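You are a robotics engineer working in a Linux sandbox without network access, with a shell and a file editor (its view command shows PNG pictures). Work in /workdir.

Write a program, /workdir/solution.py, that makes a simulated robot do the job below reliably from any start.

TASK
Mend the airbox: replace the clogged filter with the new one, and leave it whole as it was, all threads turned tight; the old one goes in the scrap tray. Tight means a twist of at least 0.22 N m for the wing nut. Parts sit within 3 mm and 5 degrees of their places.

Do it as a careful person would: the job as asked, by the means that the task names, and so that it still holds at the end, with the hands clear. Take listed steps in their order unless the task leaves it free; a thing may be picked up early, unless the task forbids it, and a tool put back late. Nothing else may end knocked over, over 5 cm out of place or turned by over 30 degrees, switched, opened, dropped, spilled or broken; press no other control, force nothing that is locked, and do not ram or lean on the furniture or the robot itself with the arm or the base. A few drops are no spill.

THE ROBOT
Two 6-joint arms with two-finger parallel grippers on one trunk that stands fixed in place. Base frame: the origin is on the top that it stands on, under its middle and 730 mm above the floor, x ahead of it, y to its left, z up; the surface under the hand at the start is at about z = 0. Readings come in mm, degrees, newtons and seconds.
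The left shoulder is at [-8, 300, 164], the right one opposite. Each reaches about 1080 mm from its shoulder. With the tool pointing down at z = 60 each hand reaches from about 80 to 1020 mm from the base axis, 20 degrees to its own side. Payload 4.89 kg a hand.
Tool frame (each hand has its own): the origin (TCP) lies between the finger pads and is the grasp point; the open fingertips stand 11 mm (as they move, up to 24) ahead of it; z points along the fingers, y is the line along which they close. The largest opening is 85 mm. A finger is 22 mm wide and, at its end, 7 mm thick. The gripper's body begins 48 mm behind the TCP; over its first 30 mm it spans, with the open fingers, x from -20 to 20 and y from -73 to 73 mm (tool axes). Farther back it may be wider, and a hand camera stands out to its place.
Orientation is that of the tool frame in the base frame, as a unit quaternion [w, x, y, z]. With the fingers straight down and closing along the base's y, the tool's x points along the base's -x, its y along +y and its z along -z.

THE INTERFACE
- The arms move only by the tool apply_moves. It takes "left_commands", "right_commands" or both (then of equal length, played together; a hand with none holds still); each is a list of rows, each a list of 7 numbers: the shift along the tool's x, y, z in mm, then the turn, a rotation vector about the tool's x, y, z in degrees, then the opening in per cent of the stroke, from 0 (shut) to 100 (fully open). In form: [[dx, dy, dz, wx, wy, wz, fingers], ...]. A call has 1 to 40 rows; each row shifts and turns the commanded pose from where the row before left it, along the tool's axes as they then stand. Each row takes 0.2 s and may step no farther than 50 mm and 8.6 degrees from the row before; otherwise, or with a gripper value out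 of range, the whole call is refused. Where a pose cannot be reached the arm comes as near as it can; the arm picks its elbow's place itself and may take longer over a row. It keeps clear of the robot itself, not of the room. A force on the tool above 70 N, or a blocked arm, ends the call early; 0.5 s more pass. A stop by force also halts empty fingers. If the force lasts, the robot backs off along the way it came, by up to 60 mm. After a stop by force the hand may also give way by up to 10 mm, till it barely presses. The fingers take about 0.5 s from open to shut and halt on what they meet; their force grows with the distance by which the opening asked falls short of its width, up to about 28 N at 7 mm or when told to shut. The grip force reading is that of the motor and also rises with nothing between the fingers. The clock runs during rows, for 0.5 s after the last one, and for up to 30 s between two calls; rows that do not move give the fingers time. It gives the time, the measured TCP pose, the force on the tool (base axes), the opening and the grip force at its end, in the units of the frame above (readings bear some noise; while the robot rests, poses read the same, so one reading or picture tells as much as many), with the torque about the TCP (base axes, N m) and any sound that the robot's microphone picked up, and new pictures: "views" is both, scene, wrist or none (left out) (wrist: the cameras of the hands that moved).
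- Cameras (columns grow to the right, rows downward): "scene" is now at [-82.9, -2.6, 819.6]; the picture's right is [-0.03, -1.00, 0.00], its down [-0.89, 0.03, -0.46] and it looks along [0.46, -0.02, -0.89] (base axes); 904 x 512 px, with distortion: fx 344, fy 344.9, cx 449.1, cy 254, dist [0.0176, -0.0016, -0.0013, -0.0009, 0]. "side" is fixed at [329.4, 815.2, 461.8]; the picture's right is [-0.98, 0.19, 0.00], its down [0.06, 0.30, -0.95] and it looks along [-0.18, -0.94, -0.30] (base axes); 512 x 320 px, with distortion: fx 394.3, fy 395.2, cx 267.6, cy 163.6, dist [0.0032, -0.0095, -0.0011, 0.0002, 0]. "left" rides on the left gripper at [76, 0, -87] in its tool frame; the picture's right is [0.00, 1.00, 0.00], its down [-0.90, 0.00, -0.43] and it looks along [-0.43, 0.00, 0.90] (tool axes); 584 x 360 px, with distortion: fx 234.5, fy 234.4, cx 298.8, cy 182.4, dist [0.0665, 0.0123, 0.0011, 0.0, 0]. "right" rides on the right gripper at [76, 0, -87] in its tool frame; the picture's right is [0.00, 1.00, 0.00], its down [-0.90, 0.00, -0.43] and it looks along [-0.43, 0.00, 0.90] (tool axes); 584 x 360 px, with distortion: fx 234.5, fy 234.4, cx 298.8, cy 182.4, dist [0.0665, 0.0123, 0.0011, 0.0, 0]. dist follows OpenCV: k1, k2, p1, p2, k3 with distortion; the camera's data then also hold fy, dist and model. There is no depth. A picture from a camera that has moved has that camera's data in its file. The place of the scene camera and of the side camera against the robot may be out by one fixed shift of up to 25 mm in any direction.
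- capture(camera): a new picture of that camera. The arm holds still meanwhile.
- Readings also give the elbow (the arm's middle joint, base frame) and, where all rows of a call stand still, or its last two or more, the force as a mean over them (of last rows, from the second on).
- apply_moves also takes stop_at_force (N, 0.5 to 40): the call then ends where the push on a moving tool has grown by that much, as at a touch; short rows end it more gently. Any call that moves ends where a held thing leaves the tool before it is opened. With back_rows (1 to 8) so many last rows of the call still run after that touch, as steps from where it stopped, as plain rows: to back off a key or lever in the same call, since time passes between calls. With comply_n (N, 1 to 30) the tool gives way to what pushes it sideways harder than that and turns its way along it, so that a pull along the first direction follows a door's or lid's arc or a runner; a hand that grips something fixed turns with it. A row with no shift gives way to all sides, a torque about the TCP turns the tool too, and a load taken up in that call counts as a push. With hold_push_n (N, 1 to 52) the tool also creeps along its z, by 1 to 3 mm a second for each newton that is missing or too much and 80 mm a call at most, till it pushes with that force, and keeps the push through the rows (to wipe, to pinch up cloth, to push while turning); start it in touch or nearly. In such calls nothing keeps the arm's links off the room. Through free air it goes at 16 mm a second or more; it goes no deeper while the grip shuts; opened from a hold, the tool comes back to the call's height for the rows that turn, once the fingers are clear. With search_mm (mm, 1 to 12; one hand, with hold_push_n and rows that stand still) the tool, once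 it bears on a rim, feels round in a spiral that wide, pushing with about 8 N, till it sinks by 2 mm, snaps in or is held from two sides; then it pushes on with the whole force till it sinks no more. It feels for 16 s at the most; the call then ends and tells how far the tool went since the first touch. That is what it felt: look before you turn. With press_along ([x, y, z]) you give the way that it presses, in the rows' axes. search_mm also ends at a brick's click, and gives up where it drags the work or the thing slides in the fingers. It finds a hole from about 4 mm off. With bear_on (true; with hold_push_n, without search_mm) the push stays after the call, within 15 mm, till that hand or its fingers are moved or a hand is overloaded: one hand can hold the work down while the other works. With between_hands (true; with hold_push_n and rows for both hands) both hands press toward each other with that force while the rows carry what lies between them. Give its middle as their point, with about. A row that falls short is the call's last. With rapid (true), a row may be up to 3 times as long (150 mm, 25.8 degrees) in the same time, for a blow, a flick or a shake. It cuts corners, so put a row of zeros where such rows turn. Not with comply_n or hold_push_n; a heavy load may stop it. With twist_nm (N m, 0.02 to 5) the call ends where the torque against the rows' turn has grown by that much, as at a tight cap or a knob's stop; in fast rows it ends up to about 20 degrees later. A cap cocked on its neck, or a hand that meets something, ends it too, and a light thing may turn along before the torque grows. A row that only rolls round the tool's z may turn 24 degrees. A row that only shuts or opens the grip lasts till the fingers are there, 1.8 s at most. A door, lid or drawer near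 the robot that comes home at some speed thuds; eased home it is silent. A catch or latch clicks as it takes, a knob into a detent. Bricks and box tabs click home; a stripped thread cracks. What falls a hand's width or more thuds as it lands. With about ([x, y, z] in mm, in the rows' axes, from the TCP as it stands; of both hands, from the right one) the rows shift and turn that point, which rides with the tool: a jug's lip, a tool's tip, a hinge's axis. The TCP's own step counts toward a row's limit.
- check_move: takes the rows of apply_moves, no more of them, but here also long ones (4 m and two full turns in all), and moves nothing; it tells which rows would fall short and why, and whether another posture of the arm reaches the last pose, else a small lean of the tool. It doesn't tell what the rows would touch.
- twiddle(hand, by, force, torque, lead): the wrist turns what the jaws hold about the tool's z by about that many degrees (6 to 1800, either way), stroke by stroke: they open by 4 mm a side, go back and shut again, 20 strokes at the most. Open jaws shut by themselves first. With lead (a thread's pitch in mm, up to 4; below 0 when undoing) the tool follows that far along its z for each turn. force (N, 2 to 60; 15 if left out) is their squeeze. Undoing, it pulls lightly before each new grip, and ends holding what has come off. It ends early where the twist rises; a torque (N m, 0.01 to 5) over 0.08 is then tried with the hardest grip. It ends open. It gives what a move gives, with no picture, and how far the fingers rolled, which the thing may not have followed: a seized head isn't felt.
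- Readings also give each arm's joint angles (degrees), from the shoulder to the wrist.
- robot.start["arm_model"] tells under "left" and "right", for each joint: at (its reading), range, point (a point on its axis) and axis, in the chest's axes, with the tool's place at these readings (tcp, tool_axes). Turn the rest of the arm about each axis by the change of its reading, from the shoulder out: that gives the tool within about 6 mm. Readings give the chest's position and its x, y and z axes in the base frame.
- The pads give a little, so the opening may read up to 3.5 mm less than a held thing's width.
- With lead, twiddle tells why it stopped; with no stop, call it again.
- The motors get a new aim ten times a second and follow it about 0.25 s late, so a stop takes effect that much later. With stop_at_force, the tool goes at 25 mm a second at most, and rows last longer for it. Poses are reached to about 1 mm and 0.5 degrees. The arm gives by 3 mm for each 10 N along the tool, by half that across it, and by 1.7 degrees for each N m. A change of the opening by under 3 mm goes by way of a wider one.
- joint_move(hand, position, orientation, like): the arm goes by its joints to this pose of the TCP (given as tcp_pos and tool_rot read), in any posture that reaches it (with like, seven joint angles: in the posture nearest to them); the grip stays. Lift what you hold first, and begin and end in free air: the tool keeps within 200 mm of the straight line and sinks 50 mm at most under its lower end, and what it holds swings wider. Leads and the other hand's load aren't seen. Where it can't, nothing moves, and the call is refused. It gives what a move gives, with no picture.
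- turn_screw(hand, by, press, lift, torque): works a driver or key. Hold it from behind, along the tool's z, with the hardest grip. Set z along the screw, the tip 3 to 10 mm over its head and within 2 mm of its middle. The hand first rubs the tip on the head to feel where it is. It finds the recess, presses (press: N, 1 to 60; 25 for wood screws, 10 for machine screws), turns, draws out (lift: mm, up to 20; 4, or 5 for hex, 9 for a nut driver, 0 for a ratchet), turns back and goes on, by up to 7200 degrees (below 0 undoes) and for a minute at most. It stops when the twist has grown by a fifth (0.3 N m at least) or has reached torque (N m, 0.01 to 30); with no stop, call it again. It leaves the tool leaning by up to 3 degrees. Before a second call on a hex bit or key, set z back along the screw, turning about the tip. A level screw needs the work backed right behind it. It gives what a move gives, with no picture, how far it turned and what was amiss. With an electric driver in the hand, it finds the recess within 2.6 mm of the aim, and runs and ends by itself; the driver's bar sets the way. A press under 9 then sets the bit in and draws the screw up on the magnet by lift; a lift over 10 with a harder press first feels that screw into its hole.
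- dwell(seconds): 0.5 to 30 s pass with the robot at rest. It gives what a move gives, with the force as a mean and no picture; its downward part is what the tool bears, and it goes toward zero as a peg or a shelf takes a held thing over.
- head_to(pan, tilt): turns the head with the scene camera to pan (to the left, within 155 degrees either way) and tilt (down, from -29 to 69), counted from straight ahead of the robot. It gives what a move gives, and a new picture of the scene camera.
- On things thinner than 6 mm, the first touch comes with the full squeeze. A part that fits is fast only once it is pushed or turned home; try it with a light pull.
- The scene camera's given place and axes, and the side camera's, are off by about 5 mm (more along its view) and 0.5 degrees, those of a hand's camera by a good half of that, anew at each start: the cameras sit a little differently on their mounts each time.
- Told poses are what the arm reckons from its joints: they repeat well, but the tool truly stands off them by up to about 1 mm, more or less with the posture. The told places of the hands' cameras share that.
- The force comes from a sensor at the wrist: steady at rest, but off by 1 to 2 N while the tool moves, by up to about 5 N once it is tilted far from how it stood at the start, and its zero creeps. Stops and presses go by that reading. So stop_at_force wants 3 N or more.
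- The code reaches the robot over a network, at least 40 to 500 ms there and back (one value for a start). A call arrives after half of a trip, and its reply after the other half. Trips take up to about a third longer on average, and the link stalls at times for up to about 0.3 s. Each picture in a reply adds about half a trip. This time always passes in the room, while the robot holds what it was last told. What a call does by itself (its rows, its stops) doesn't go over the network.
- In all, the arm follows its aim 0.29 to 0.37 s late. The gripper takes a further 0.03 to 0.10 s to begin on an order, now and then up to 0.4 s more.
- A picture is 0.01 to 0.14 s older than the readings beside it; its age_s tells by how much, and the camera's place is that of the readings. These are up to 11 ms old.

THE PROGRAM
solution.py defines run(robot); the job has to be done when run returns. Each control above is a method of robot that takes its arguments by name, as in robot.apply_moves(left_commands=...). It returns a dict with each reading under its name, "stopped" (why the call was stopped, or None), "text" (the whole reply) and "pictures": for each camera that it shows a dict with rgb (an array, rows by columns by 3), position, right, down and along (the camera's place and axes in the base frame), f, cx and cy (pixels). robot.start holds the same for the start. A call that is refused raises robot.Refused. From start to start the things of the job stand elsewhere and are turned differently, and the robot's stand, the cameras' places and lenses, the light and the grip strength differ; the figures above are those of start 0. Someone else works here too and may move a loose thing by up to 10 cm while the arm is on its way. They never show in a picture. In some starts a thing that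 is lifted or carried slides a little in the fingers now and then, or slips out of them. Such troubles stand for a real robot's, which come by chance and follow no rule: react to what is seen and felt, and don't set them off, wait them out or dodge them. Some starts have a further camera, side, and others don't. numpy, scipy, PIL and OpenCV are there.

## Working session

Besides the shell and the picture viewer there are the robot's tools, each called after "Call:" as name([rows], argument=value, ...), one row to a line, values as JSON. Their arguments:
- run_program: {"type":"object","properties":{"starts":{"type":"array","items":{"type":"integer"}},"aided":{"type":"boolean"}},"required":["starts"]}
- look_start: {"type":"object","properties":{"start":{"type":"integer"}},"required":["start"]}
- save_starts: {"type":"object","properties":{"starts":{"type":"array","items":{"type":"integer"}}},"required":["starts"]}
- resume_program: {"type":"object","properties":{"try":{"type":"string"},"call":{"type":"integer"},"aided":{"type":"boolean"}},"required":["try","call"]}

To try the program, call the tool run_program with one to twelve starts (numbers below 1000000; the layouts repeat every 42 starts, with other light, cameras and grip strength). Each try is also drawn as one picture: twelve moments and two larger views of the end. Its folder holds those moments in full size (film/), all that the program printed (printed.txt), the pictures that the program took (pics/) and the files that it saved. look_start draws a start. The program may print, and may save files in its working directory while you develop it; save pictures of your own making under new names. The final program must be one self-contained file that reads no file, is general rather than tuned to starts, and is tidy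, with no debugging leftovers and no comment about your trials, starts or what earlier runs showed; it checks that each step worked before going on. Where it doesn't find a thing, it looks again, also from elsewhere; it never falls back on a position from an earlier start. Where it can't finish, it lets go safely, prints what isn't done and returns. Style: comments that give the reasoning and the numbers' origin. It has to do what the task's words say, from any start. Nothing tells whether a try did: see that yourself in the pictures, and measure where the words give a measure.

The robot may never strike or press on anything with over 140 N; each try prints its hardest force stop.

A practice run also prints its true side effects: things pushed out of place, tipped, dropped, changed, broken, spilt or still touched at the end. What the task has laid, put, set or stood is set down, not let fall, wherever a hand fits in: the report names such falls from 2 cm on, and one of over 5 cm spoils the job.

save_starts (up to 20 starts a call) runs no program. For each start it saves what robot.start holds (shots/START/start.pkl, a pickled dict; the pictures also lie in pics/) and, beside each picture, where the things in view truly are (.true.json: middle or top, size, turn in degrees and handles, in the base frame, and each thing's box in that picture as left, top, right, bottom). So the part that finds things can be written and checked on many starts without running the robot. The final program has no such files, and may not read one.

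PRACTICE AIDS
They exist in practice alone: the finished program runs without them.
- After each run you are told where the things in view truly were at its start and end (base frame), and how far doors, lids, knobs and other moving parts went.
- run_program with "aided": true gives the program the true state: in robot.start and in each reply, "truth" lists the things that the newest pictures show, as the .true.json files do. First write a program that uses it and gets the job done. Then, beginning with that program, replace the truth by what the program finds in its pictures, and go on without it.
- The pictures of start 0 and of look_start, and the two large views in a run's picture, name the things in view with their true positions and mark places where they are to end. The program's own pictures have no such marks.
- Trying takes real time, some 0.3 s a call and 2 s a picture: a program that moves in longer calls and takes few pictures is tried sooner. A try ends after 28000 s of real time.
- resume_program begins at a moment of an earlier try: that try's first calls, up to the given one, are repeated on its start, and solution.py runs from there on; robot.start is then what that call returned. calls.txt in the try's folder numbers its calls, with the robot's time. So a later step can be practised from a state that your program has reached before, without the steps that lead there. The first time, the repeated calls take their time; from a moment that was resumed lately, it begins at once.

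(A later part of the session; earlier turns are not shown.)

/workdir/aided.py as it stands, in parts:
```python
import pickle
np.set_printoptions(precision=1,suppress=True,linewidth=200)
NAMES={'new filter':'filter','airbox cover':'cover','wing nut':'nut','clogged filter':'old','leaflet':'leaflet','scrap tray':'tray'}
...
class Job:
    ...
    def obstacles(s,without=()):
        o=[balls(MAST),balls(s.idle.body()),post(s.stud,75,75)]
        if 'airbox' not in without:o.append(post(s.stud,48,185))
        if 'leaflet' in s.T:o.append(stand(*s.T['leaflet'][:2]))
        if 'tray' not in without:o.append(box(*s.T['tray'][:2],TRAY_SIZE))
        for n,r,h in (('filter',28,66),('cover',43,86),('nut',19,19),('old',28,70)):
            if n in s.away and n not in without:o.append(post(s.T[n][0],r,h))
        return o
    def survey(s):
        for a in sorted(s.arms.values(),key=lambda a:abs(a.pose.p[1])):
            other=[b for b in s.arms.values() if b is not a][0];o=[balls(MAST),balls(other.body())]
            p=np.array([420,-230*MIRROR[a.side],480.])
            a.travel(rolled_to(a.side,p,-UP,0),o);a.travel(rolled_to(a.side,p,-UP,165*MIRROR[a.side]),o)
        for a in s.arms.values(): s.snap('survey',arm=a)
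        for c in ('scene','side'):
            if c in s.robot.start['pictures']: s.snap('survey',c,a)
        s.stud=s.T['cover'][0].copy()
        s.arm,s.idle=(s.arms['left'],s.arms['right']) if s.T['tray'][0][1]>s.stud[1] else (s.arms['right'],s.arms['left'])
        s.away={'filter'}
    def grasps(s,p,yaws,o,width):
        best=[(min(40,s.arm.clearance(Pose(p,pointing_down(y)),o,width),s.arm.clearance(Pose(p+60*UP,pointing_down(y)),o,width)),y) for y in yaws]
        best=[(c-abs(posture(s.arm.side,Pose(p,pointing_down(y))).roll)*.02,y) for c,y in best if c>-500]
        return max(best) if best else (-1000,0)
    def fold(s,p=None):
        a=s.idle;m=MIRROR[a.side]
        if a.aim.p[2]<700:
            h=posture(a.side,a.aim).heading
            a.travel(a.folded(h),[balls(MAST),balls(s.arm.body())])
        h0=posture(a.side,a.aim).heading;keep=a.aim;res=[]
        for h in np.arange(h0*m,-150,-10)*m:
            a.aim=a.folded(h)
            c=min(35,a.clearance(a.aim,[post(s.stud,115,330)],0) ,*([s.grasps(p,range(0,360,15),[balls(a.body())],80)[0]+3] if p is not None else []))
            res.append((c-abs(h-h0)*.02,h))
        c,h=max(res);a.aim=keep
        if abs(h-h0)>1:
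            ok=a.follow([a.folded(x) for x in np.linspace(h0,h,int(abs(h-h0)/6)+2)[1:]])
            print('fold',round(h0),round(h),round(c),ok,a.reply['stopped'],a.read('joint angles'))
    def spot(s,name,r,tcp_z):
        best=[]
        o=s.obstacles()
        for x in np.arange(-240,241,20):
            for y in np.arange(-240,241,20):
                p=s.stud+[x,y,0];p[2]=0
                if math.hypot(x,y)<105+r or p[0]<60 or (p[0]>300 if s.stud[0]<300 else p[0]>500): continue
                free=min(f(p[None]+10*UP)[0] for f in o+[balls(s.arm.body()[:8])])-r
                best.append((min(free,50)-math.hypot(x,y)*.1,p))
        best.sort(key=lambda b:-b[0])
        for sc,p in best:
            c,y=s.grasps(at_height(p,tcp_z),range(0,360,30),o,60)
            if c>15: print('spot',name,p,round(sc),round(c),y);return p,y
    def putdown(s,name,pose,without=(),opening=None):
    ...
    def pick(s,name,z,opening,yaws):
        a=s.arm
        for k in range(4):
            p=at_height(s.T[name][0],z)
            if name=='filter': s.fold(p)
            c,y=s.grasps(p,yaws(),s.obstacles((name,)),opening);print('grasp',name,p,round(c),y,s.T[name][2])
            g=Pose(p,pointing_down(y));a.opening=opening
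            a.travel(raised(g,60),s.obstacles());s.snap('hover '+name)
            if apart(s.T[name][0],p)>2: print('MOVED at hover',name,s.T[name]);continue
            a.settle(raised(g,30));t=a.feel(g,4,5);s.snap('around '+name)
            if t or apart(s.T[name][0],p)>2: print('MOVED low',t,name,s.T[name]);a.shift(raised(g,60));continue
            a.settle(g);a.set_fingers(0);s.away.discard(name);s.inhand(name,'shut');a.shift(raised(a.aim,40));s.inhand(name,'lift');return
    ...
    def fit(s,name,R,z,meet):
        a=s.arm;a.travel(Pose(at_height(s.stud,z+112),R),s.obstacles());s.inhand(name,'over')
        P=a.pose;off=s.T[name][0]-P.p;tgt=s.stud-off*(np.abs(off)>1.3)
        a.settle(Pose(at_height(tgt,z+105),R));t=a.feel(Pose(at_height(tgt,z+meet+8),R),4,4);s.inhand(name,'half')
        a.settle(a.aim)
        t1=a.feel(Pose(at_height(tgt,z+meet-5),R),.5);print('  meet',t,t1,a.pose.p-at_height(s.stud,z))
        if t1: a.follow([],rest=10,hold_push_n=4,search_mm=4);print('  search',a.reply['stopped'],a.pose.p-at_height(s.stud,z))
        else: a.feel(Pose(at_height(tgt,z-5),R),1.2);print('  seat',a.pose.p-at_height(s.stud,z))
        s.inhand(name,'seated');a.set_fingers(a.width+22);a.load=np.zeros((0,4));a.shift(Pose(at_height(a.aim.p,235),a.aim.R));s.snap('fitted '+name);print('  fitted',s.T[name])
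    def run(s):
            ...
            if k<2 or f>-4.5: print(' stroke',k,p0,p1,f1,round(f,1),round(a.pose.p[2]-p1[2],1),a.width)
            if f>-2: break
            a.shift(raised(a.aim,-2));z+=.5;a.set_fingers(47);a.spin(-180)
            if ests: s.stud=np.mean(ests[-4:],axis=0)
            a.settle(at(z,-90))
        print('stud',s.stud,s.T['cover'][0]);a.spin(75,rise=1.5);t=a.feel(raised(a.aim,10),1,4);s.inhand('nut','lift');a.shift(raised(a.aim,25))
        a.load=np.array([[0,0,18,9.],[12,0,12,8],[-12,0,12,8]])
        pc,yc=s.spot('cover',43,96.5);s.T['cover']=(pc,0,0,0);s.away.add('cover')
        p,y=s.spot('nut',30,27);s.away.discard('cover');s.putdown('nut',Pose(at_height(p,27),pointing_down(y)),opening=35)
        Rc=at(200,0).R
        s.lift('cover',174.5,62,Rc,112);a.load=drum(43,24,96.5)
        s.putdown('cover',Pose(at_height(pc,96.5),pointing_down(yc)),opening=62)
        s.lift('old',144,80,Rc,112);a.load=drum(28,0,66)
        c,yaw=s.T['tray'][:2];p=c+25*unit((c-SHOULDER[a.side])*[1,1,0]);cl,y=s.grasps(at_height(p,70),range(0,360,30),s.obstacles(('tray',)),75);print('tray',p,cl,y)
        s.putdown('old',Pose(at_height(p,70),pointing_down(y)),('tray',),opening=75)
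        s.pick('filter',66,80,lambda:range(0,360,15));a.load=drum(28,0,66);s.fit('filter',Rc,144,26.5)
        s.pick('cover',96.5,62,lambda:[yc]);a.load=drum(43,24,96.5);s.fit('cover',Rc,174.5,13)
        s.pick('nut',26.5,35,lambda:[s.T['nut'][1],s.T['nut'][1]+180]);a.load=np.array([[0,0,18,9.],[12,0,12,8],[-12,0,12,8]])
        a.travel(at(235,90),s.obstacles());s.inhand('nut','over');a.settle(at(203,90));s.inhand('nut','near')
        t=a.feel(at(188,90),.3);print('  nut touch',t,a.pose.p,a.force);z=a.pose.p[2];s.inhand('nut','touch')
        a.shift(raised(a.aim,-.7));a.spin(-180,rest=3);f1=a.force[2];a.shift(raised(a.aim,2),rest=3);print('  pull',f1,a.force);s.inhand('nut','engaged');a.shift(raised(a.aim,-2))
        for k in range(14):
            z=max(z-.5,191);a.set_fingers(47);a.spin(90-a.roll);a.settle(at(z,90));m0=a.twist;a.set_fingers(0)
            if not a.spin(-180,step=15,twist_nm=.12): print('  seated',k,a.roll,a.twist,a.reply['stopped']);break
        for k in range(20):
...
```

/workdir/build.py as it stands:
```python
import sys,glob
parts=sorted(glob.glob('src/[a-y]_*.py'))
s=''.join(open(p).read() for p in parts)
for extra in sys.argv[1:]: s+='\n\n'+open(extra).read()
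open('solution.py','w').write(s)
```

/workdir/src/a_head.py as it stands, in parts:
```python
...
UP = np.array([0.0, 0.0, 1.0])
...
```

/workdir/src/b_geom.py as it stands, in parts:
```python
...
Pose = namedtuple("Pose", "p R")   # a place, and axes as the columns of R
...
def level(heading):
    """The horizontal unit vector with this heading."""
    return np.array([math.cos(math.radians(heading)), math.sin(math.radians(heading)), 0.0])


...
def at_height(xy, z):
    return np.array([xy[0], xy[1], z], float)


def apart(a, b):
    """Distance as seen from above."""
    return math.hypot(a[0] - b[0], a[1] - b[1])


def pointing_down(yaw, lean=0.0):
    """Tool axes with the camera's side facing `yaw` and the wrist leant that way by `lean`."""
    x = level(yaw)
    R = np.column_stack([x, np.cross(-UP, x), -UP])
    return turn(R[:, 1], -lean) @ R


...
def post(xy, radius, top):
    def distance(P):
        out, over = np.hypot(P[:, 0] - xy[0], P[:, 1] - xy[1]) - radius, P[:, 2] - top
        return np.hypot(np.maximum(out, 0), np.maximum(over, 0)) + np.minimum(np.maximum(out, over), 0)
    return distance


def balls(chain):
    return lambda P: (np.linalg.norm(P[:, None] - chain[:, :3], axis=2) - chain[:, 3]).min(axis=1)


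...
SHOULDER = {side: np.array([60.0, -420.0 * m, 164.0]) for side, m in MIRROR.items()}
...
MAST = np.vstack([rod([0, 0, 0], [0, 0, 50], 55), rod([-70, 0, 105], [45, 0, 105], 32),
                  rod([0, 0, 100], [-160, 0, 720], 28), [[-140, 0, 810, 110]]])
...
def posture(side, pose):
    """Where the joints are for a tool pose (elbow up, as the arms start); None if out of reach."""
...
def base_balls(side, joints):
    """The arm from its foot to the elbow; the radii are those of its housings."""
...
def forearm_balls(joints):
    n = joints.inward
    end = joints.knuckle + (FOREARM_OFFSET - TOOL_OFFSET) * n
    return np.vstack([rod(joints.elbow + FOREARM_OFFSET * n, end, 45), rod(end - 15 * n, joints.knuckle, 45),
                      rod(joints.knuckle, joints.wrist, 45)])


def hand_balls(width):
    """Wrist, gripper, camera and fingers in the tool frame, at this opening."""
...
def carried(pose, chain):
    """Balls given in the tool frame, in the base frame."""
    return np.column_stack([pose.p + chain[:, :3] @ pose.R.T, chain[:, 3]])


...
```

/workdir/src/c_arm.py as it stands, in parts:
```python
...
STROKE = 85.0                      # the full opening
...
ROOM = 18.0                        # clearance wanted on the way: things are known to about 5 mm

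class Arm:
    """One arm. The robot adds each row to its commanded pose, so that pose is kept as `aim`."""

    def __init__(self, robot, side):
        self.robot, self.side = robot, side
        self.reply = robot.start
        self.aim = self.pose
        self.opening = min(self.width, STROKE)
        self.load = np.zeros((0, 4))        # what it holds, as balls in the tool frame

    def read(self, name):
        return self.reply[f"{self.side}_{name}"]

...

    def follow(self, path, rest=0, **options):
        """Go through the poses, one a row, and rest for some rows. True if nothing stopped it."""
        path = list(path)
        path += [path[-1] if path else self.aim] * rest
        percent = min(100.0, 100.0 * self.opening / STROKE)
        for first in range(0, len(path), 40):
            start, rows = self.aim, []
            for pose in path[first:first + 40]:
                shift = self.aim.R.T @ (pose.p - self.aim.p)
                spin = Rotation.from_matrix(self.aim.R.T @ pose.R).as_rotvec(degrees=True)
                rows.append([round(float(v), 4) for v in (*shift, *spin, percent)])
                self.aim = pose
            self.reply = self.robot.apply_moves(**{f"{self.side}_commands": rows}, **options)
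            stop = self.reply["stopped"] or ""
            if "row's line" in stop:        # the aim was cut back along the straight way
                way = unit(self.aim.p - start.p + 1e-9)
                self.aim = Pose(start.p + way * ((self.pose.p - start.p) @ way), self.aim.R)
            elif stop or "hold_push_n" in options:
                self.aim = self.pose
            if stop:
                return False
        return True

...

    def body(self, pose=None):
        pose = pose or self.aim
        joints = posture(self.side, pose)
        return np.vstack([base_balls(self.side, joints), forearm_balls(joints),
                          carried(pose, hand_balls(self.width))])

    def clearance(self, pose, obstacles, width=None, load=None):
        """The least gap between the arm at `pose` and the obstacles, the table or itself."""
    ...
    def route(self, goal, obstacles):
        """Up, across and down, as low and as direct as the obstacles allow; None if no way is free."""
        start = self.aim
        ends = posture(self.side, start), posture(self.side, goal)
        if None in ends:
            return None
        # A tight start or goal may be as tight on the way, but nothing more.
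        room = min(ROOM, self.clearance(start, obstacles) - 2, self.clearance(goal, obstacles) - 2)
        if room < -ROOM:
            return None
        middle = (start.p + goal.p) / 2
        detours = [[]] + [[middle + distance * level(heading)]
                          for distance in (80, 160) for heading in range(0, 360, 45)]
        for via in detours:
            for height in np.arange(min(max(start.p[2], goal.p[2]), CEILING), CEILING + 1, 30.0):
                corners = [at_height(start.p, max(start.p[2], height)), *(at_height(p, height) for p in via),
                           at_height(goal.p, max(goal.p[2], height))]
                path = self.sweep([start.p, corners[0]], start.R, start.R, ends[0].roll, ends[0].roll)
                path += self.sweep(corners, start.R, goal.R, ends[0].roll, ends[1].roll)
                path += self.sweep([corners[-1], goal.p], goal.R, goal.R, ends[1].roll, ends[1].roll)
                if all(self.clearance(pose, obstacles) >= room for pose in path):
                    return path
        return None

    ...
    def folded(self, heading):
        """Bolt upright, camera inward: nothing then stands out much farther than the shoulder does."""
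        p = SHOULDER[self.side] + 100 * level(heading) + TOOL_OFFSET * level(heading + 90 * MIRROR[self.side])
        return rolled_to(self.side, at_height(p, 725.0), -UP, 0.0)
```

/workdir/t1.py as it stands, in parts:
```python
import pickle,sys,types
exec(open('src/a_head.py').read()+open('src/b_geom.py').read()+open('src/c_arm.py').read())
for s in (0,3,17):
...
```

```bash
cd /workdir && cat > x1.py <<'E'
np.set_printoptions(precision=1,suppress=True,linewidth=200)
def rows_of(cur,path,w):
    rows=[]
    for p in path:
        rows.append([*map(float,cur.R.T@(p.p-cur.p)),*map(float,Rotation.from_matrix(cur.R.T@p.R).as_rotvec(degrees=True)),w]);cur=p
    return rows
def run(robot):
    a=Arm(robot,'left');b=Arm(robot,'right');a.opening=0
    import re
    h0=posture('right',b.aim).heading
    for H in (-110,-140):
        print(b.follow([b.folded(x) for x in np.linspace(h0,H,17)[1:]]),b.reply['stopped'],b.read('joint angles'));h0=H
        o=[balls(b.body())]
        for dirn in (25,60,100):
          for yaw,lean in ((dirn,0),(dirn,12),(dirn+90,0)):
            far=SHOULDER['right']+220*level(dirn);near=SHOULDER['right']+60*level(dirn)
            R=pointing_down(yaw,lean)
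            g0=Pose(at_height(far,300),R)
            if posture('left',g0) is None or abs(posture('left',g0).roll)>170: print('skip');continue
            path=[Pose(at_height([250,-100],300),R),g0,Pose(at_height(far,66),R)]+[Pose(at_height(far+(near-far)*t,66),R) for t in np.arange(1,33)/32]
            r=robot.check_move(left_commands=rows_of(a.aim,path,94))
            m=re.search(r'\(row (\d+): ([^;]*);',r['text'])
            if m:
                i=int(m.group(1))-1;print(H,dirn,yaw,lean,'row',i,'r',round(apart(path[i].p,SHOULDER['right'])),'clear',round(a.clearance(path[i],o,80)),m.group(2))
            else: print(r['text'])
    o=[balls(MAST)]
    for dirn in (-60,-20,20):
      for z in (66,200):
        for yaw in (dirn,dirn+90):
            far=240*level(dirn);near=60*level(dirn);R=pointing_down(yaw)
            path=[Pose(at_height([250,-100],300),R),Pose(at_height(far,300),R),Pose(at_height(far,z),R)]+[Pose(at_height(far+(near-far)*t,z),R) for t in np.arange(1,37)/36]
            r=robot.check_move(left_commands=rows_of(a.aim,path,94))
            m=re.search(r'\(row (\d+): ([^;]*);',r['text'])
            if m:
                i=int(m.group(1))-1;print('mast',dirn,yaw,z,'row',i,'r',round(apart(path[i].p,[0,0])),'clear',round(a.clearance(path[i],o,80)),m.group(2))
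            else: print(r['text'])
E
python3 build.py x1.py
```

```text
(no output)
```

Call:
resume_program(try="020_start4", call=111)

```text
start 4: the program ran to its end; ended at 238 s after 32 calls; force stops 0; side effects: cleaner cover is still touched; picture: runs/022_start4/film.png
truly, at the start (base frame, mm): new filter middle [177.0, -366.0, 33.0], turned 10.0 degrees; airbox cover middle [130.0, -100.0, 121.0], turned -90.0 degrees; wing nut middle [130.0, -100.0, 174.0], turned -90.0 degrees; scrap tray top [140.0, 230.0, 4.0], turned -90.0 degrees; leaflet middle [447.0, -93.0, 133.0], turned -75.0 degrees
truly, at the end (base frame, mm): new filter middle [177.0, -366.0, 33.0], turned 10.0 degrees; airbox cover middle [130.0, -100.0, 233.0], turned -90.0 degrees; wing nut middle [230.0, 20.0, 10.0], turned 90.0 degrees; clogged filter middle [130.0, -100.0, 111.0], turned -90.0 degrees; scrap tray top [140.0, 230.0, 4.0], turned -90.0 degrees; leaflet middle [447.0, -93.0, 133.0], turned -75.0 degrees; scrap tray middle [140.0, 230.0, 15.0], turned -90.0 degrees
True None [-110.7, -10.3, 0.0, 21.3, 10.8, 89.8, -0.6]
-110 25 25 0 row 1 r 220 clear -21 the arm would meet the other arm
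-110 25 25 12 row 14 r 160 clear 11 the arm would meet the other arm
-110 25 115 0 row 1 r 220 clear -21 the arm would meet the other arm
-110 60 60 0 row 19 r 135 clear 29 the arm would meet the other arm
-110 60 60 12 row 23 r 115 clear 31 the arm would meet the other arm
-110 60 150 0 row 18 r 140 clear 6 the arm would meet the other arm
-110 100 100 0 row 21 r 125 clear 20 the arm would meet the other arm
-110 100 100 12 row 2 r 220 clear 130 the arm would meet the robot's body
-110 100 190 0 row 18 r 140 clear 6 the arm would meet the other arm
True None [-139.7, -10.4, 0.0, 21.5, 11.2, 89.9, 0.5]
-140 25 25 0 row 19 r 135 clear 26 the arm would meet the other arm
-140 25 25 12 row 23 r 115 clear 27 the arm would meet the other arm
-140 25 115 0 row 17 r 145 clear 11 the arm would meet the other arm
-140 60 60 0 row 21 r 125 clear 20 the arm would meet the other arm
-140 60 60 12 row 24 r 110 clear 27 the arm would meet the other arm
-140 60 150 0 row 18 r 140 clear 6 the arm would meet the other arm
-140 100 100 0 row 21 r 125 clear 20 the arm would meet the other arm
-140 100 100 12 row 2 r 220 clear 130 the arm would meet the robot's body
-140 100 190 0 row 18 r 140 clear 6 the arm would meet the other arm
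mast -60 -60 66 row 0 r 269 clear -1000 joint 6 at its end (1 is at the shoulder)
mast -60 30 66 row 34 r 80 clear -24 the arm would meet the robot's body
mast -60 -60 200 row 0 r 269 clear -1000 joint 6 at its end (1 is at the shoulder)
every row is in reach
every row is in reach
mast -20 70 66 row 35 r 75 clear -40 the arm would meet the robot's body
every row is in reach
every row is in reach
every row is in reach
mast 20 110 66 row 35 r 75 clear -40 the arm would meet the robot's body
every row is in reach
every row is in reach
```

```bash
cd /workdir && cat runs/022_start4/printed.txt
```

```text
True None [-110.7, -10.3, 0.0, 21.3, 10.8, 89.8, -0.6]
-110 25 25 0 row 1 r 220 clear -21 the arm would meet the other arm
-110 25 25 12 row 14 r 160 clear 11 the arm would meet the other arm
-110 25 115 0 row 1 r 220 clear -21 the arm would meet the other arm
-110 60 60 0 row 19 r 135 clear 29 the arm would meet the other arm
-110 60 60 12 row 23 r 115 clear 31 the arm would meet the other arm
-110 60 150 0 row 18 r 140 clear 6 the arm would meet the other arm
-110 100 100 0 row 21 r 125 clear 20 the arm would meet the other arm
-110 100 100 12 row 2 r 220 clear 130 the arm would meet the robot's body
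-110 100 190 0 row 18 r 140 clear 6 the arm would meet the other arm
True None [-139.7, -10.4, 0.0, 21.5, 11.2, 89.9, 0.5]
-140 25 25 0 row 19 r 135 clear 26 the arm would meet the other arm
-140 25 25 12 row 23 r 115 clear 27 the arm would meet the other arm
-140 25 115 0 row 17 r 145 clear 11 the arm would meet the other arm
-140 60 60 0 row 21 r 125 clear 20 the arm would meet the other arm
-140 60 60 12 row 24 r 110 clear 27 the arm would meet the other arm
-140 60 150 0 row 18 r 140 clear 6 the arm would meet the other arm
-140 100 100 0 row 21 r 125 clear 20 the arm would meet the other arm
-140 100 100 12 row 2 r 220 clear 130 the arm would meet the robot's body
-140 100 190 0 row 18 r 140 clear 6 the arm would meet the other arm
mast -60 -60 66 row 0 r 269 clear -1000 joint 6 at its end (1 is at the shoulder)
mast -60 30 66 row 34 r 80 clear -24 the arm would meet the robot's body
mast -60 -60 200 row 0 r 269 clear -1000 joint 6 at its end (1 is at the shoulder)
every row is in reach
every row is in reach
mast -20 70 66 row 35 r 75 clear -40 the arm would meet the robot's body
every row is in reach
every row is in reach
every row is in reach
mast 20 110 66 row 35 r 75 clear -40 the arm would meet the robot's body
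every row is in reach
every row is in reach
```

```bash
cd /workdir
python3 - <<'E'
s=open('src/c_arm.py').read()
s=s.replace('''        path = list(path)
        path += [path[-1] if path else self.aim] * rest
        percent = min(100.0, 100.0 * self.opening / STROKE)
        for first in range(0, len(path), 40):
            start, rows = self.aim, []
            for pose in path[first:first + 40]:
                shift = self.aim.R.T @ (pose.p - self.aim.p)
                spin = Rotation.from_matrix(self.aim.R.T @ pose.R).as_rotvec(degrees=True)
                rows.append([round(float(v), 4) for v in (*shift, *spin, percent)])
                self.aim = pose
            self.reply = self.robot.apply_moves(**{f"{self.side}_commands": rows}, **options)
''','''        path = list(path)
        path += [path[-1] if path else self.aim] * rest
        for first in range(0, len(path), 40):
            start, part = self.aim, path[first:first + 40]
            self.reply = self.robot.apply_moves(**self.commands(part), **options)
            self.aim = part[-1]
''')
s=s.replace('''    def follow(self, path''','''    def commands(self, path):
        percent = min(100.0, 100.0 * self.opening / STROKE)
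        rows = [[*(a.R.T @ (b.p - a.p)), *Rotation.from_matrix(a.R.T @ b.R).as_rotvec(degrees=True), percent]
                for a, b in zip([self.aim, *path], path)]
        return {f"{self.side}_commands": np.round(rows, 4).tolist()}

    def accepts(self, path):
        """Whether the robot's own guard would let the arm through these poses."""
        sample = path[::-math.ceil(len(path) / 40)][::-1]
        return "fall short" not in self.robot.check_move(**self.commands(sample))["text"]

    def follow(self, path''')
s=s.replace('''                if all(self.clearance(pose, obstacles) >= room for pose in path):
                    return path''','''                if not path or all(self.clearance(pose, obstacles) >= room for pose in path) and self.accepts(path):
                    return path''')
s=s.replace('''    def body(self, pose=None):
        pose = pose or self.aim
        joints = posture(self.side, pose)
        return np.vstack([base_balls(self.side, joints), forearm_balls(joints),
                          carried(pose, hand_balls(self.width))])
''','''    def as_obstacle(self, pose=None):
        pose = pose or self.aim
        joints = posture(self.side, pose)
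        chain = np.vstack([base_balls(self.side, joints), forearm_balls(joints),
                           carried(pose, hand_balls(self.width))])
        return balls(chain + [0, 0, 0, GUARD - ROOM])
''')
s=s.replace('''

class Arm:''','''GUARD = 33.0                       # the robot itself keeps its arms about 30 mm apart


class Arm:''').replace('5 mm\nGUARD','5 mm\nGUARD')
open('src/c_arm.py','w').write(s)

s=open('aided.py').read()
s=s.replace("balls(s.idle.body())","s.idle.as_obstacle()").replace("balls(other.body())","other.as_obstacle()").replace("balls(s.arm.body())","s.arm.as_obstacle()").replace("balls(a.body())","a.as_obstacle()").replace("balls(s.arm.body()[:8])","post(SHOULDER[s.arm.side],78,200)")
s=s.replace('''    def grasps(s,p,yaws,o,width):
        best=[(min(40,s.arm.clearance(Pose(p,pointing_down(y)),o,width),s.arm.clearance(Pose(p+60*UP,pointing_down(y)),o,width)),y) for y in yaws]
        best=[(c-abs(posture(s.arm.side,Pose(p,pointing_down(y))).roll)*.02,y) for c,y in best if c>-500]
        return max(best) if best else (-1000,0)''','''    def grasps(s,p,yaws,o,width,leans=(0,)):
        best=[(min(26,s.arm.clearance(Pose(p,pointing_down(y,l)),o,width),s.arm.clearance(Pose(p+60*UP,pointing_down(y,l)),o,width)),(y,l)) for y in yaws for l in leans]
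        best=[(c-abs(posture(s.arm.side,Pose(p,pointing_down(*y))).roll)*.02-y[1]*.3,y) for c,y in best if c>-500]
        return max(best) if best else (-1000,0)''')
s=s.replace("pointing_down(y)),opening","pointing_down(*y)),opening").replace("pointing_down(yc))","pointing_down(*yc))").replace("Pose(at_height(p,70),pointing_down(y))","Pose(at_height(p,70),pointing_down(*y))").replace("lambda:[yc]","lambda:[yc[0]]")
s=s.replace("c,y=s.grasps(p,yaws(),s.obstacles((name,)),opening);","c,y=s.grasps(p,yaws(),s.obstacles((name,)),opening,(0,12,22) if name=='filter' else (0,));s.lean=y[1];")
s=s.replace("g=Pose(p,pointing_down(y));","g=Pose(p,pointing_down(*y));")
s=s.replace("range(0,360,15),[a.as_obstacle()],80)[0]+3]","range(0,360,30),[a.as_obstacle()],80,(0,12,22))[0]+6]")
s=s.replace("c=min(35,a.clearance(a.aim,[post(s.stud,115,330)],0) ,","c=min(30,a.clearance(a.aim,[post(s.stud,130,330),post(s.stud,80,600)],0) ,")
s=s.replace("s.fit('filter',Rc,144,26.5)","s.fit('filter',pointing_down(s.grasps(at_height(s.stud,200),range(0,360,30),s.obstacles(('airbox',)),60,(s.lean,))[1][0],s.lean),144,26.5)")
s=s.replace("hold_push_n=4,search_mm=4)","hold_push_n=4,search_mm=4,press_along=(-UP@R).tolist())")
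s=s.replace("if c>15: print","if c>19: print")
open('aided.py','w').write(s)
E
sed -n 1,12p src/c_arm.py; python3 build.py aided.py
```

```text
# ---------------------------------------------------------------------------- moving an arm

STROKE = 85.0                      # the full opening
CEILING = 450.0                    # at this height the held cover passes over everything on the table
ROOM = 18.0                        # clearance wanted on the way: things are known to about 5 mm
GUARD = 33.0                       # the robot itself keeps its arms about 30 mm apart


class Arm:
    """One arm. The robot adds each row to its commanded pose, so that pose is kept as `aim`."""

    def __init__(self, robot, side):
```

Call:
run_program(starts=[4,3,17], aided=true)

```text
start 4: the program ran to its end; ended at 536 s after 310 calls; force stops 0; side effects: none; picture: runs/023_start4/film.png
truly, at the start (base frame, mm): new filter middle [177.0, -366.0, 33.0], turned 10.0 degrees; airbox cover middle [130.0, -100.0, 121.0], turned -90.0 degrees; wing nut middle [130.0, -100.0, 174.0], turned -90.0 degrees; scrap tray top [140.0, 230.0, 4.0], turned -90.0 degrees; leaflet middle [447.0, -93.0, 133.0], turned -75.0 degrees
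truly, at the end (base frame, mm): new filter middle [130.0, -101.0, 111.0], turned 85.0 degrees; airbox cover middle [130.0, -100.0, 121.0], turned -90.0 degrees; wing nut middle [130.0, -100.0, 173.0], turned -95.0 degrees; clogged filter middle [152.0, 207.0, 37.0], turned -22.0 degrees; scrap tray top [140.0, 230.0, 4.0], turned -90.0 degrees; leaflet middle [447.0, -93.0, 133.0], turned -75.0 degrees; scrap tray middle [140.0, 230.0, 15.0], turned -90.0 degrees
down cover (array([ 269., -201.,   43.]), -82.0, 0, [0.0, 86.0])
  shut old t=269.1 off [-0.1  0.4 33.1] yaw 158 tilt 0 w 53.9 
  lift False False
  lift old t=274.7 off [ 0.3  0.5 32.5] yaw 159 tilt 0 w 53.9 
tray [149.7 207.    4. ] 25.36525762417261 (180, 0)
  over old t=279.8 off [ 0.2  0.1 33.1] yaw 158 tilt 0 w 53.9 
  touch old True 0.0
  down old (array([152., 207.,  37.]), -22.0, 0, [4.0, 70.0])
fold -61 -141 25 True None [-141.2, -10.5, 0.0, 21.9, 11.6, 89.9, 0.0]
grasp filter [ 177. -366.   66.] 21 (45, 12) 0
  shut filter t=311.4 off [ 7.   0.  32.3] yaw -35 tilt 0 w 55.5 
  lift filter t=313.0 off [ 6.7  0.1 32. ] yaw -35 tilt 0 w 55.5 
  over filter t=318.3 off [ 6.5  0.1 32.3] yaw -35 tilt 0 w 55.5 
  half filter t=325.2 off [ 6.8  0.4 32.1] yaw -35 tilt 0 w 55.5 
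  meet False False [ 0.1 -0.6 21.7]
  seat [-0.1 -0.8  0.1]
  seated filter t=337.4 off [ 6.5  0.  32.5] yaw -35 tilt 0 w 55.5 
  fitted (array([ 130., -101.,  111.]), 85.0, 0, [78.0, 144.0])
grasp cover [ 269.  -201.    96.5] 25 (120, 0) 0
  shut cover t=353.1 off [-0.2  0.3 53.3] yaw 158 tilt 0 w 37.2 
  lift cover t=354.7 off [-0.5  0.3 53.1] yaw 158 tilt 0 w 37.2 
  over cover t=358.6 off [-0.4  0.1 52.8] yaw 158 tilt 0 w 37.2 
  half cover t=364.8 off [-0.   0.  53.8] yaw 157 tilt 0 w 37.2 
  meet False False [0.2 0.1 8.2]
  seat [ 0.2 -0.1  0. ]
  seated cover t=374.6 off [-0.   0.1 53.5] yaw 157 tilt 0 w 37.2 
  fitted (array([ 130., -100.,  121.]), -90.0, 0, [78.0, 164.0])
grasp nut [229.   20.   26.5] 25 (90.0, 0) 0
  shut nut t=390.1 off [ 0.   0.5 15.6] yaw 0 tilt 3 w 12.7 
  lift nut t=391.8 off [ 0.1  0.6 15.8] yaw 0 tilt 3 w 12.7 
  over nut t=398.6 off [ 0.6  0.2 15.8] yaw -1 tilt 3 w 12.7 
  near nut t=402.7 off [ 0.4  0.7 15.5] yaw 0 tilt 3 w 12.7 
  nut touch True [130.  -99.8 194.6] [2.  0.4 0.7]
  touch nut t=409.5 off [ 0.1 -0.1 16.6] yaw 0 tilt 0 w 12.7 
  pull 0.9 [ 0.7  0.2 -4.4]
  engaged nut t=415.4 off [ 0.1  0.2 16.2] yaw 0 tilt 0 w 12.4 
  seated 8 7.8 -0.13 stopped in row 8 (left hand): the torque grew by the amount asked; the commanded pose is now the measured one
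tight 12 0.44 -50.4
{'filter': (array([ 130., -101.,  111.]), 85.0, 0, [78.0, 144.0]), 'cover': (array([ 130., -100.,  121.]), -90.0, 0, [78.0, 164.0]), 'nut': (array([ 130., -100.,  173.]), -95.0, 0, [164.0, 183.0]), 'tray': (array([140., 230.,   4.]), -90.0, 0, None), 'leaflet': (array([447., -93., 133.]), -75.0, 0, [0.0, 265.0]), 'old': (array([152., 207.,  37.]), -22.0, 0, [4.0, 70.0])}

start 3: the program ran to its end; ended at 195 s after 106 calls; force stops 0; side effects: cleaner nut is still touched; picture: runs/023_start3/film.png
truly, at the start (base frame, mm): new filter middle [275.0, 251.0, 33.0], turned 131.0 degrees; airbox cover middle [170.0, 100.0, 121.0], turned 90.0 degrees; wing nut middle [170.0, 100.0, 174.0], turned 90.0 degrees; scrap tray top [160.0, -230.0, 4.0], turned 90.0 degrees
truly, at the end (base frame, mm): new filter middle [275.0, 251.0, 33.0], turned 131.0 degrees; airbox cover middle [170.0, 100.0, 121.0], turned 90.0 degrees; wing nut middle [170.0, 100.0, 217.0], turned -132.0 degrees; scrap tray top [160.0, -230.0, 4.0], turned 90.0 degrees; leaflet middle [-180.0, 146.0, 133.0], turned 93.0 degrees; scrap tray middle [160.0, -230.0, 15.0], turned 90.0 degrees
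fold -9 61 29 True None [-62.3, -10.6, 0.0, 21.8, 11.2, 89.9, -1.1]
 stroke 0 [170.4  99.8 191.4] [170.1 100.  192.1] [-0.6 -0.2  3.2] -2.6 0.0 12.3
 stroke 1 [170.1  99.6 191.6] [170.   99.8 192.1] [ 0.2 -0.6  3.1] -4.5 0.0 12.3
 stroke 8 [169.8 100.  195.3] [170.4  99.8 195.8] [ 0.5 -0.1  2.5] -2.3 0.0 12.3
 stroke 9 [170.3  99.9 195.7] [170.2  99.9 195.7] [ 0.5  0.5 -0.1] -0.3 1.9 12.3
stud [170.   99.8 194.7] [170. 100. 121.]
  lift nut t=193.8 off [ 0.4 -0.3 17.3] yaw 180 tilt 0 w 12.3 
spot cover [290.  -20.2   0. ] 33 26 (210, 0)
spot nut [ 70.  219.8   0. ] 34 26 (270, 0)
TROUBLE the right arm has no free way to [ 70. 220.  72.]

start 17: the program ran to its end; ended at 548 s after 309 calls; force stops 0; side effects: none; picture: runs/023_start17/film.png
truly, at the start (base frame, mm): new filter middle [381.0, 193.0, 33.0], turned 7.0 degrees; airbox cover middle [370.0, 0.0, 121.0], turned 90.0 degrees; wing nut middle [370.0, 0.0, 174.0], turned 90.0 degrees; scrap tray top [360.0, -330.0, 4.0], turned 90.0 degrees; scrap tray middle [360.0, -330.0, 15.0], turned 90.0 degrees; leaflet middle [171.0, 83.0, 133.0], turned 87.0 degrees
truly, at the end (base frame, mm): new filter middle [370.0, 0.0, 111.0], turned -9.0 degrees; airbox cover middle [370.0, 0.0, 121.0], turned 90.0 degrees; wing nut middle [370.0, 0.0, 173.0], turned -172.0 degrees; clogged filter middle [384.0, -323.0, 37.0], turned 55.0 degrees; scrap tray top [360.0, -330.0, 4.0], turned 90.0 degrees; leaflet middle [171.0, 83.0, 133.0], turned 87.0 degrees; scrap tray middle [360.0, -330.0, 15.0], turned 90.0 degrees
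 
  touch cover True 0.4000000000000057
  down cover (array([ 490., -120.,   43.]), 81.0, 0, [0.0, 86.0])
  shut old t=268.4 off [-0.7  0.1 33.6] yaw -126 tilt 0 w 53.1 
  lift False False
  lift old t=274.1 off [-0.7  0.1 33.8] yaw -126 tilt 0 w 53.1 
tray [ 383.9 -322.8    4. ] 25.86716256677196 (180, 0)
  over old t=279.1 off [ 0.1 -0.1 33.7] yaw -125 tilt 0 w 53.1 
  touch old True 0.4000000000000057
  down old (array([ 384., -323.,   37.]), 55.0, 0, [4.0, 70.0])
grasp filter [381. 193.  66.] 26 (225, 0) 0
  shut filter t=309.3 off [ 0.1 -0.2 33. ] yaw 142 tilt 0 w 55.6 
  lift filter t=311.0 off [-0.1 -0.1 33.3] yaw 142 tilt 0 w 55.6 
  over filter t=315.0 off [ 0.3  0.1 33. ] yaw 142 tilt 0 w 55.6 
  half filter t=322.1 off [ 0.1 -0.2 33.1] yaw 141 tilt 0 w 55.6 
  meet False False [ 0.   0.  21.9]
  seat [ 0.3  0.3 -0.3]
  seated filter t=334.3 off [ 0.2 -0.2 32.7] yaw 141 tilt 0 w 55.6 
  fitted (array([370.,   0., 111.]), -9.0, 0, [78.0, 144.0])
grasp cover [ 490.  -120.    96.5] 26 (210, 0) 0
  shut cover t=349.2 off [ 0.2 -0.2 53.3] yaw -129 tilt 0 w 38.0 
  lift cover t=350.9 off [-0.1 -0.1 53.1] yaw -129 tilt 0 w 38.0 
  over cover t=354.9 off [ 0.3 -0.9 53. ] yaw -128 tilt 0 w 38.0 
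  half cover t=362.5 off [ 0.4  0.2 53.3] yaw -129 tilt 0 w 38.0 
  meet False False [0.4 0.  7.4]
  seat [ 0.3  0.1 -0.2]
  seated cover t=372.1 off [ 0.3  0.3 53.3] yaw -129 tilt 0 w 38.0 
  fitted (array([370.,   0., 121.]), 90.0, 0, [78.0, 164.0])
grasp nut [471.  119.   26.5] 25 (180.0, 0) 0
  shut nut t=392.4 off [ 0.4 -1.1 15.9] yaw 180 tilt 3 w 12.8 
  lift nut t=394.1 off [ 0.9 -0.6 16.4] yaw 180 tilt 3 w 12.8 
  over nut t=401.7 off [ 1.  -0.5 15.4] yaw 179 tilt 3 w 12.8 
  near nut t=404.7 off [ 0.5 -1.  16.4] yaw 179 tilt 3 w 12.8 
  nut touch True [369.4   0.1 194.7] [ 0.2 -0.7 -0.3]
  touch nut t=411.2 off [ 0.4 -0.4 16.7] yaw 179 tilt 0 w 12.8 
  pull 0.02 [ 0.4 -0.2 -5.3]
  engaged nut t=417.2 off [ 0.1  0.5 16.4] yaw -180 tilt 0 w 12.8 
  seated 8 9.5 -0.11 stopped in row 8 (right hand): the torque grew by the amount asked; the commanded pose is now the measured one
tight 13 0.52 -54.1
{'filter': (array([370.,   0., 111.]), -9.0, 0, [78.0, 144.0]), 'cover': (array([370.,   0., 121.]), 90.0, 0, [78.0, 164.0]), 'nut': (array([370.,   0., 173.]), -172.0, 0, [164.0, 183.0]), 'tray': (array([ 360., -330.,    4.]), 90.0, 0, None), 'leaflet': (array([171.,  83., 133.]), 87.0, 0, [0.0, 265.0]), 'old': (array([ 384., -323.,   37.]), 55.0, 0, [4.0, 70.0])}
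```

```bash
cd /workdir && python3 - <<'E'
s=open('aided.py').read()
s=s.replace("if c>19: print","if c>19 and s.arm.route(Pose(at_height(p,tcp_z+45),pointing_down(*y)),o): print")
s=s.replace("import pickle\n","""import pickle,builtins
OUT=open('out.txt','w')
def print(*a):
    builtins.print(*a,file=OUT,flush=True)
    if any(k in str(a[0]) for k in ('TROUBLE','LOST','MOVED','tight','  search')): builtins.print(*a)
""")
open('aided.py','w').write(s)
E
python3 build.py aided.py
```

```text
(no output)
```

Call:
run_program(starts=[3,16,38,26,23,37,0,1,5,6,7,8], aided=true)

```text
start 3: the program ran to its end; ended at 309 s after 188 calls; force stops 0; side effects: filter new is still touched; picture: runs/024_start3/film.png
truly, at the start (base frame, mm): new filter middle [275.0, 251.0, 33.0], turned 131.0 degrees; airbox cover middle [170.0, 100.0, 121.0], turned 90.0 degrees; wing nut middle [170.0, 100.0, 174.0], turned 90.0 degrees; scrap tray top [160.0, -230.0, 4.0], turned 90.0 degrees
truly, at the end (base frame, mm): new filter middle [275.0, 251.0, 72.0], turned 130.0 degrees; airbox cover middle [290.0, -20.0, 43.0], turned 56.0 degrees; wing nut middle [170.0, -61.0, 10.0], turned 59.0 degrees; clogged filter middle [173.0, -208.0, 37.0], turned 26.0 degrees; scrap tray top [160.0, -230.0, 4.0], turned 90.0 degrees
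TROUBLE the right arm has no free way to [170. 100. 256.]

start 16: the program ran to its end; ended at 93 s after 46 calls; force stops 0; side effects: none; picture: runs/024_start16/film.png
truly, at the start (base frame, mm): new filter middle [80.0, -276.0, 33.0], turned 92.0 degrees; airbox cover middle [130.0, -100.0, 121.0], turned -90.0 degrees; wing nut middle [130.0, -100.0, 174.0], turned -90.0 degrees; scrap tray top [140.0, 230.0, 4.0], turned -90.0 degrees; leaflet middle [475.0, -191.0, 133.0], turned -98.0 degrees
truly, at the end (base frame, mm): new filter middle [80.0, -276.0, 33.0], turned 92.0 degrees; airbox cover middle [130.0, -100.0, 121.0], turned -90.0 degrees; wing nut middle [130.0, -100.0, 175.0], turned -81.0 degrees; scrap tray top [140.0, 230.0, 4.0], turned -90.0 degrees; leaflet middle [475.0, -191.0, 133.0], turned -98.0 degrees; scrap tray middle [140.0, 230.0, 15.0], turned -90.0 degrees
TROUBLE the left arm was stopped: stopped in row 2 (left hand): the held thing left the tool; the commanded pose is now the measured one

start 38: the program ran to its end; ended at 294 s after 161 calls; force stops 0; side effects: none; picture: runs/024_start38/film.png
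truly, at the start (base frame, mm): new filter middle [47.0, -278.0, 33.0], turned -138.0 degrees; airbox cover middle [130.0, -100.0, 121.0], turned -90.0 degrees; wing nut middle [130.0, -100.0, 174.0], turned -90.0 degrees; scrap tray top [140.0, 230.0, 4.0], turned -90.0 degrees; leaflet middle [391.0, -26.0, 133.0], turned -79.0 degrees
truly, at the end (base frame, mm): new filter middle [47.0, -278.0, 33.0], turned -138.0 degrees; airbox cover middle [170.0, 60.0, 43.0], turned -83.0 degrees; wing nut middle [250.0, -197.0, 10.0], turned 93.0 degrees; clogged filter middle [150.0, 207.0, 37.0], turned -22.0 degrees; scrap tray top [140.0, 230.0, 4.0], turned -90.0 degrees; scrap tray middle [140.0, 230.0, 15.0], turned -90.0 degrees; leaflet middle [391.0, -26.0, 133.0], turned -79.0 degrees
TROUBLE the left arm has no free way to [  47. -278.  126.]

start 26: the program ran to its end; ended at 520 s after 313 calls; force stops 0; side effects: none; picture: runs/024_start26/film.png
truly, at the start (base frame, mm): new filter middle [-3.0, -190.0, 33.0], turned 6.0 degrees; airbox cover middle [130.0, -100.0, 121.0], turned -90.0 degrees; wing nut middle [130.0, -100.0, 174.0], turned -90.0 degrees; scrap tray top [140.0, 230.0, 4.0], turned -90.0 degrees; leaflet middle [386.0, -190.0, 133.0], turned -104.0 degrees
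truly, at the end (base frame, mm): airbox cover middle [130.0, -100.0, 121.0], turned -90.0 degrees; wing nut middle [130.0, -100.0, 173.0], turned -95.0 degrees; clogged filter middle [148.0, 207.0, 37.0], turned -22.0 degrees; scrap tray top [140.0, 230.0, 4.0], turned -90.0 degrees; leaflet middle [386.0, -190.0, 133.0], turned -104.0 degrees; scrap tray middle [140.0, 230.0, 15.0], turned -90.0 degrees
tight 12 0.41 -50.9

start 23: the program ran to its end; ended at 250 s after 134 calls; force stops 0; side effects: none; picture: runs/024_start23/film.png
truly, at the start (base frame, mm): new filter middle [51.0, 213.0, 33.0], turned -18.0 degrees; airbox cover middle [170.0, 100.0, 121.0], turned 90.0 degrees; wing nut middle [170.0, 100.0, 174.0], turned 90.0 degrees; scrap tray top [160.0, -230.0, 4.0], turned 90.0 degrees
truly, at the end (base frame, mm): new filter middle [51.0, 213.0, 33.0], turned -18.0 degrees; airbox cover middle [282.0, -13.0, 43.0], turned 47.0 degrees; wing nut middle [271.0, 220.0, 10.0], turned 90.0 degrees; clogged filter middle [170.0, 100.0, 111.0], turned 90.0 degrees; scrap tray top [160.0, -230.0, 4.0], turned 90.0 degrees; scrap tray middle [160.0, -230.0, 15.0], turned 90.0 degrees
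TROUBLE the right arm did not get to [290. -20. 142.]: stopped in row 12 (right hand): the held thing left the tool; the commanded pose is now the measured one

start 37: the program ran to its end; ended at 582 s after 312 calls; force stops 0; side effects: none; picture: runs/024_start37/film.png
truly, at the start (base frame, mm): new filter middle [506.0, -3.0, 33.0], turned 179.0 degrees; airbox cover middle [370.0, 0.0, 121.0], turned 90.0 degrees; wing nut middle [370.0, 0.0, 174.0], turned 90.0 degrees; scrap tray top [360.0, -330.0, 4.0], turned 90.0 degrees; scrap tray middle [360.0, -330.0, 15.0], turned 90.0 degrees
truly, at the end (base frame, mm): new filter middle [370.0, 1.0, 111.0], turned 58.0 degrees; airbox cover middle [370.0, 0.0, 121.0], turned 91.0 degrees; wing nut middle [370.0, 0.0, 173.0], turned -171.0 degrees; clogged filter middle [384.0, -322.0, 37.0], turned 55.0 degrees; scrap tray top [360.0, -330.0, 4.0], turned 90.0 degrees; leaflet middle [173.0, 71.0, 133.0], turned 90.0 degrees; scrap tray middle [360.0, -330.0, 15.0], turned 90.0 degrees
  search stopped in row 10 (right hand): it sank and bears again, or is held from two sides; the commanded pose is now the measured one [-0.6  0.4  0.3]
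MOVED at hover cover (array([456., 171.,  43.]), 51.0, 0, [0.0, 86.0])
MOVED at hover cover (array([447., 185.,  43.]), 51.0, 0, [0.0, 86.0])
tight 12 0.47000000000000003 -53.6

start 0: the program ran to its end; ended at 525 s after 314 calls; force stops 0; side effects: none; picture: runs/024_start0/film.png
truly, at the start (base frame, mm): new filter middle [27.0, -222.0, 33.0], turned 158.0 degrees; airbox cover middle [130.0, -100.0, 121.0], turned -90.0 degrees; wing nut middle [130.0, -100.0, 174.0], turned -90.0 degrees; scrap tray top [140.0, 230.0, 4.0], turned -90.0 degrees; leaflet middle [401.0, -71.0, 133.0], turned -101.0 degrees
truly, at the end (base frame, mm): new filter middle [130.0, -100.0, 111.0], turned 173.0 degrees; airbox cover middle [130.0, -100.0, 121.0], turned -90.0 degrees; wing nut middle [130.0, -100.0, 173.0], turned -98.0 degrees; clogged filter middle [152.0, 207.0, 37.0], turned -22.0 degrees; scrap tray top [140.0, 230.0, 4.0], turned -90.0 degrees; leaflet middle [401.0, -71.0, 133.0], turned -101.0 degrees; scrap tray middle [140.0, 230.0, 15.0], turned -90.0 degrees
tight 13 0.47 -54.9

start 1: the program ran to its end; ended at 185 s after 112 calls; force stops 0; side effects: none; picture: runs/024_start1/film.png
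truly, at the start (base frame, mm): new filter middle [152.0, -265.0, 33.0], turned -145.0 degrees; airbox cover middle [130.0, -100.0, 121.0], turned -90.0 degrees; wing nut middle [130.0, -100.0, 174.0], turned -90.0 degrees; scrap tray top [140.0, 230.0, 4.0], turned -90.0 degrees; leaflet middle [386.0, -161.0, 133.0], turned -83.0 degrees
truly, at the end (base frame, mm): new filter middle [152.0, -265.0, 33.0], turned -145.0 degrees; airbox cover middle [130.0, -100.0, 121.0], turned -90.0 degrees; wing nut middle [130.0, -100.0, 178.0], turned -76.0 degrees; scrap tray top [140.0, 230.0, 4.0], turned -90.0 degrees; leaflet middle [386.0, -161.0, 133.0], turned -83.0 degrees; scrap tray middle [140.0, 230.0, 15.0], turned -90.0 degrees
TROUBLE the left arm did not get to [290. 120.  72.]: stopped in row 1 (left hand): the held thing left the tool; the commanded pose is now the measured one

start 5: the program ran to its end; ended at 557 s after 306 calls; force stops 0; side effects: none; picture: runs/024_start5/film.png
truly, at the start (base frame, mm): new filter middle [158.0, -230.0, 33.0], turned -55.0 degrees; airbox cover middle [130.0, -100.0, 121.0], turned -90.0 degrees; wing nut middle [130.0, -100.0, 174.0], turned -90.0 degrees; scrap tray top [140.0, 230.0, 4.0], turned -90.0 degrees; leaflet middle [488.0, -111.0, 133.0], turned -102.0 degrees
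truly, at the end (base frame, mm): new filter middle [130.0, -100.0, 111.0], turned 109.0 degrees; airbox cover middle [130.0, -100.0, 121.0], turned -90.0 degrees; wing nut middle [130.0, -100.0, 173.0], turned -91.0 degrees; clogged filter middle [151.0, 207.0, 37.0], turned -19.0 degrees; scrap tray top [140.0, 230.0, 4.0], turned -90.0 degrees; leaflet middle [488.0, -111.0, 133.0], turned -102.0 degrees; scrap tray middle [140.0, 230.0, 15.0], turned -90.0 degrees
MOVED low False nut (array([42., 73., 10.]), 37.0, 0, [0.0, 19.0])
tight 11 0.41 -47.0

start 6: the program ran to its end; ended at 241 s after 118 calls; force stops 0; side effects: none; picture: runs/024_start6/film.png
truly, at the start (base frame, mm): new filter middle [194.0, -319.0, 33.0], turned 104.0 degrees; airbox cover middle [130.0, -100.0, 121.0], turned -90.0 degrees; wing nut middle [130.0, -100.0, 174.0], turned -90.0 degrees; scrap tray top [140.0, 230.0, 4.0], turned -90.0 degrees; leaflet middle [399.0, 25.0, 133.0], turned -92.0 degrees
truly, at the end (base frame, mm): new filter middle [194.0, -319.0, 33.0], turned 104.0 degrees; airbox cover middle [130.0, -100.0, 121.0], turned -90.0 degrees; wing nut middle [223.0, -140.0, 10.0], turned -157.0 degrees; scrap tray top [140.0, 230.0, 4.0], turned -90.0 degrees; leaflet middle [399.0, 25.0, 133.0], turned -92.0 degrees
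TROUBLE the left arm did not get to [ 290. -240.   72.]: stopped in row 21 (left hand): the held thing left the tool; the commanded pose is now the measured one

start 7: the program ran to its end; ended at 638 s after 314 calls; force stops 0; side effects: none; picture: runs/024_start7/film.png
truly, at the start (base frame, mm): new filter middle [289.0, -202.0, 33.0], turned 63.0 degrees; airbox cover middle [130.0, -100.0, 121.0], turned -90.0 degrees; wing nut middle [130.0, -100.0, 174.0], turned -90.0 degrees; scrap tray top [140.0, 230.0, 4.0], turned -90.0 degrees; leaflet middle [477.0, -33.0, 133.0], turned -79.0 degrees
truly, at the end (base frame, mm): new filter middle [130.0, -100.0, 111.0], turned 64.0 degrees; airbox cover middle [130.0, -100.0, 121.0], turned -89.0 degrees; wing nut middle [130.0, -100.0, 173.0], turned -100.0 degrees; clogged filter middle [150.0, 207.0, 37.0], turned -22.0 degrees; scrap tray top [140.0, 230.0, 4.0], turned -90.0 degrees; leaflet middle [477.0, -33.0, 133.0], turned -79.0 degrees; scrap tray middle [140.0, 230.0, 15.0], turned -90.0 degrees
MOVED at hover cover (array([294., -60.,  43.]), -82.0, 0, [0.0, 86.0])
tight 12 0.55 -55.9

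start 8: the program ran to its end; ended at 197 s after 117 calls; force stops 0; side effects: none; picture: runs/024_start8/film.png
truly, at the start (base frame, mm): new filter middle [138.0, -238.0, 33.0], turned 28.0 degrees; airbox cover middle [130.0, -100.0, 121.0], turned -90.0 degrees; wing nut middle [130.0, -100.0, 174.0], turned -90.0 degrees; scrap tray top [140.0, 230.0, 4.0], turned -90.0 degrees; leaflet middle [404.0, -230.0, 133.0], turned -93.0 degrees
truly, at the end (base frame, mm): new filter middle [138.0, -238.0, 33.0], turned 28.0 degrees; airbox cover middle [130.0, -100.0, 121.0], turned -90.0 degrees; wing nut middle [130.0, -100.0, 178.0], turned -84.0 degrees; scrap tray top [140.0, 230.0, 4.0], turned -90.0 degrees; leaflet middle [404.0, -230.0, 133.0], turned -93.0 degrees; scrap tray middle [140.0, 230.0, 15.0], turned -90.0 degrees
TROUBLE the left arm did not get to [110.  80.  72.]: stopped in row 1 (left hand): the held thing left the tool; the commanded pose is now the measured one
```

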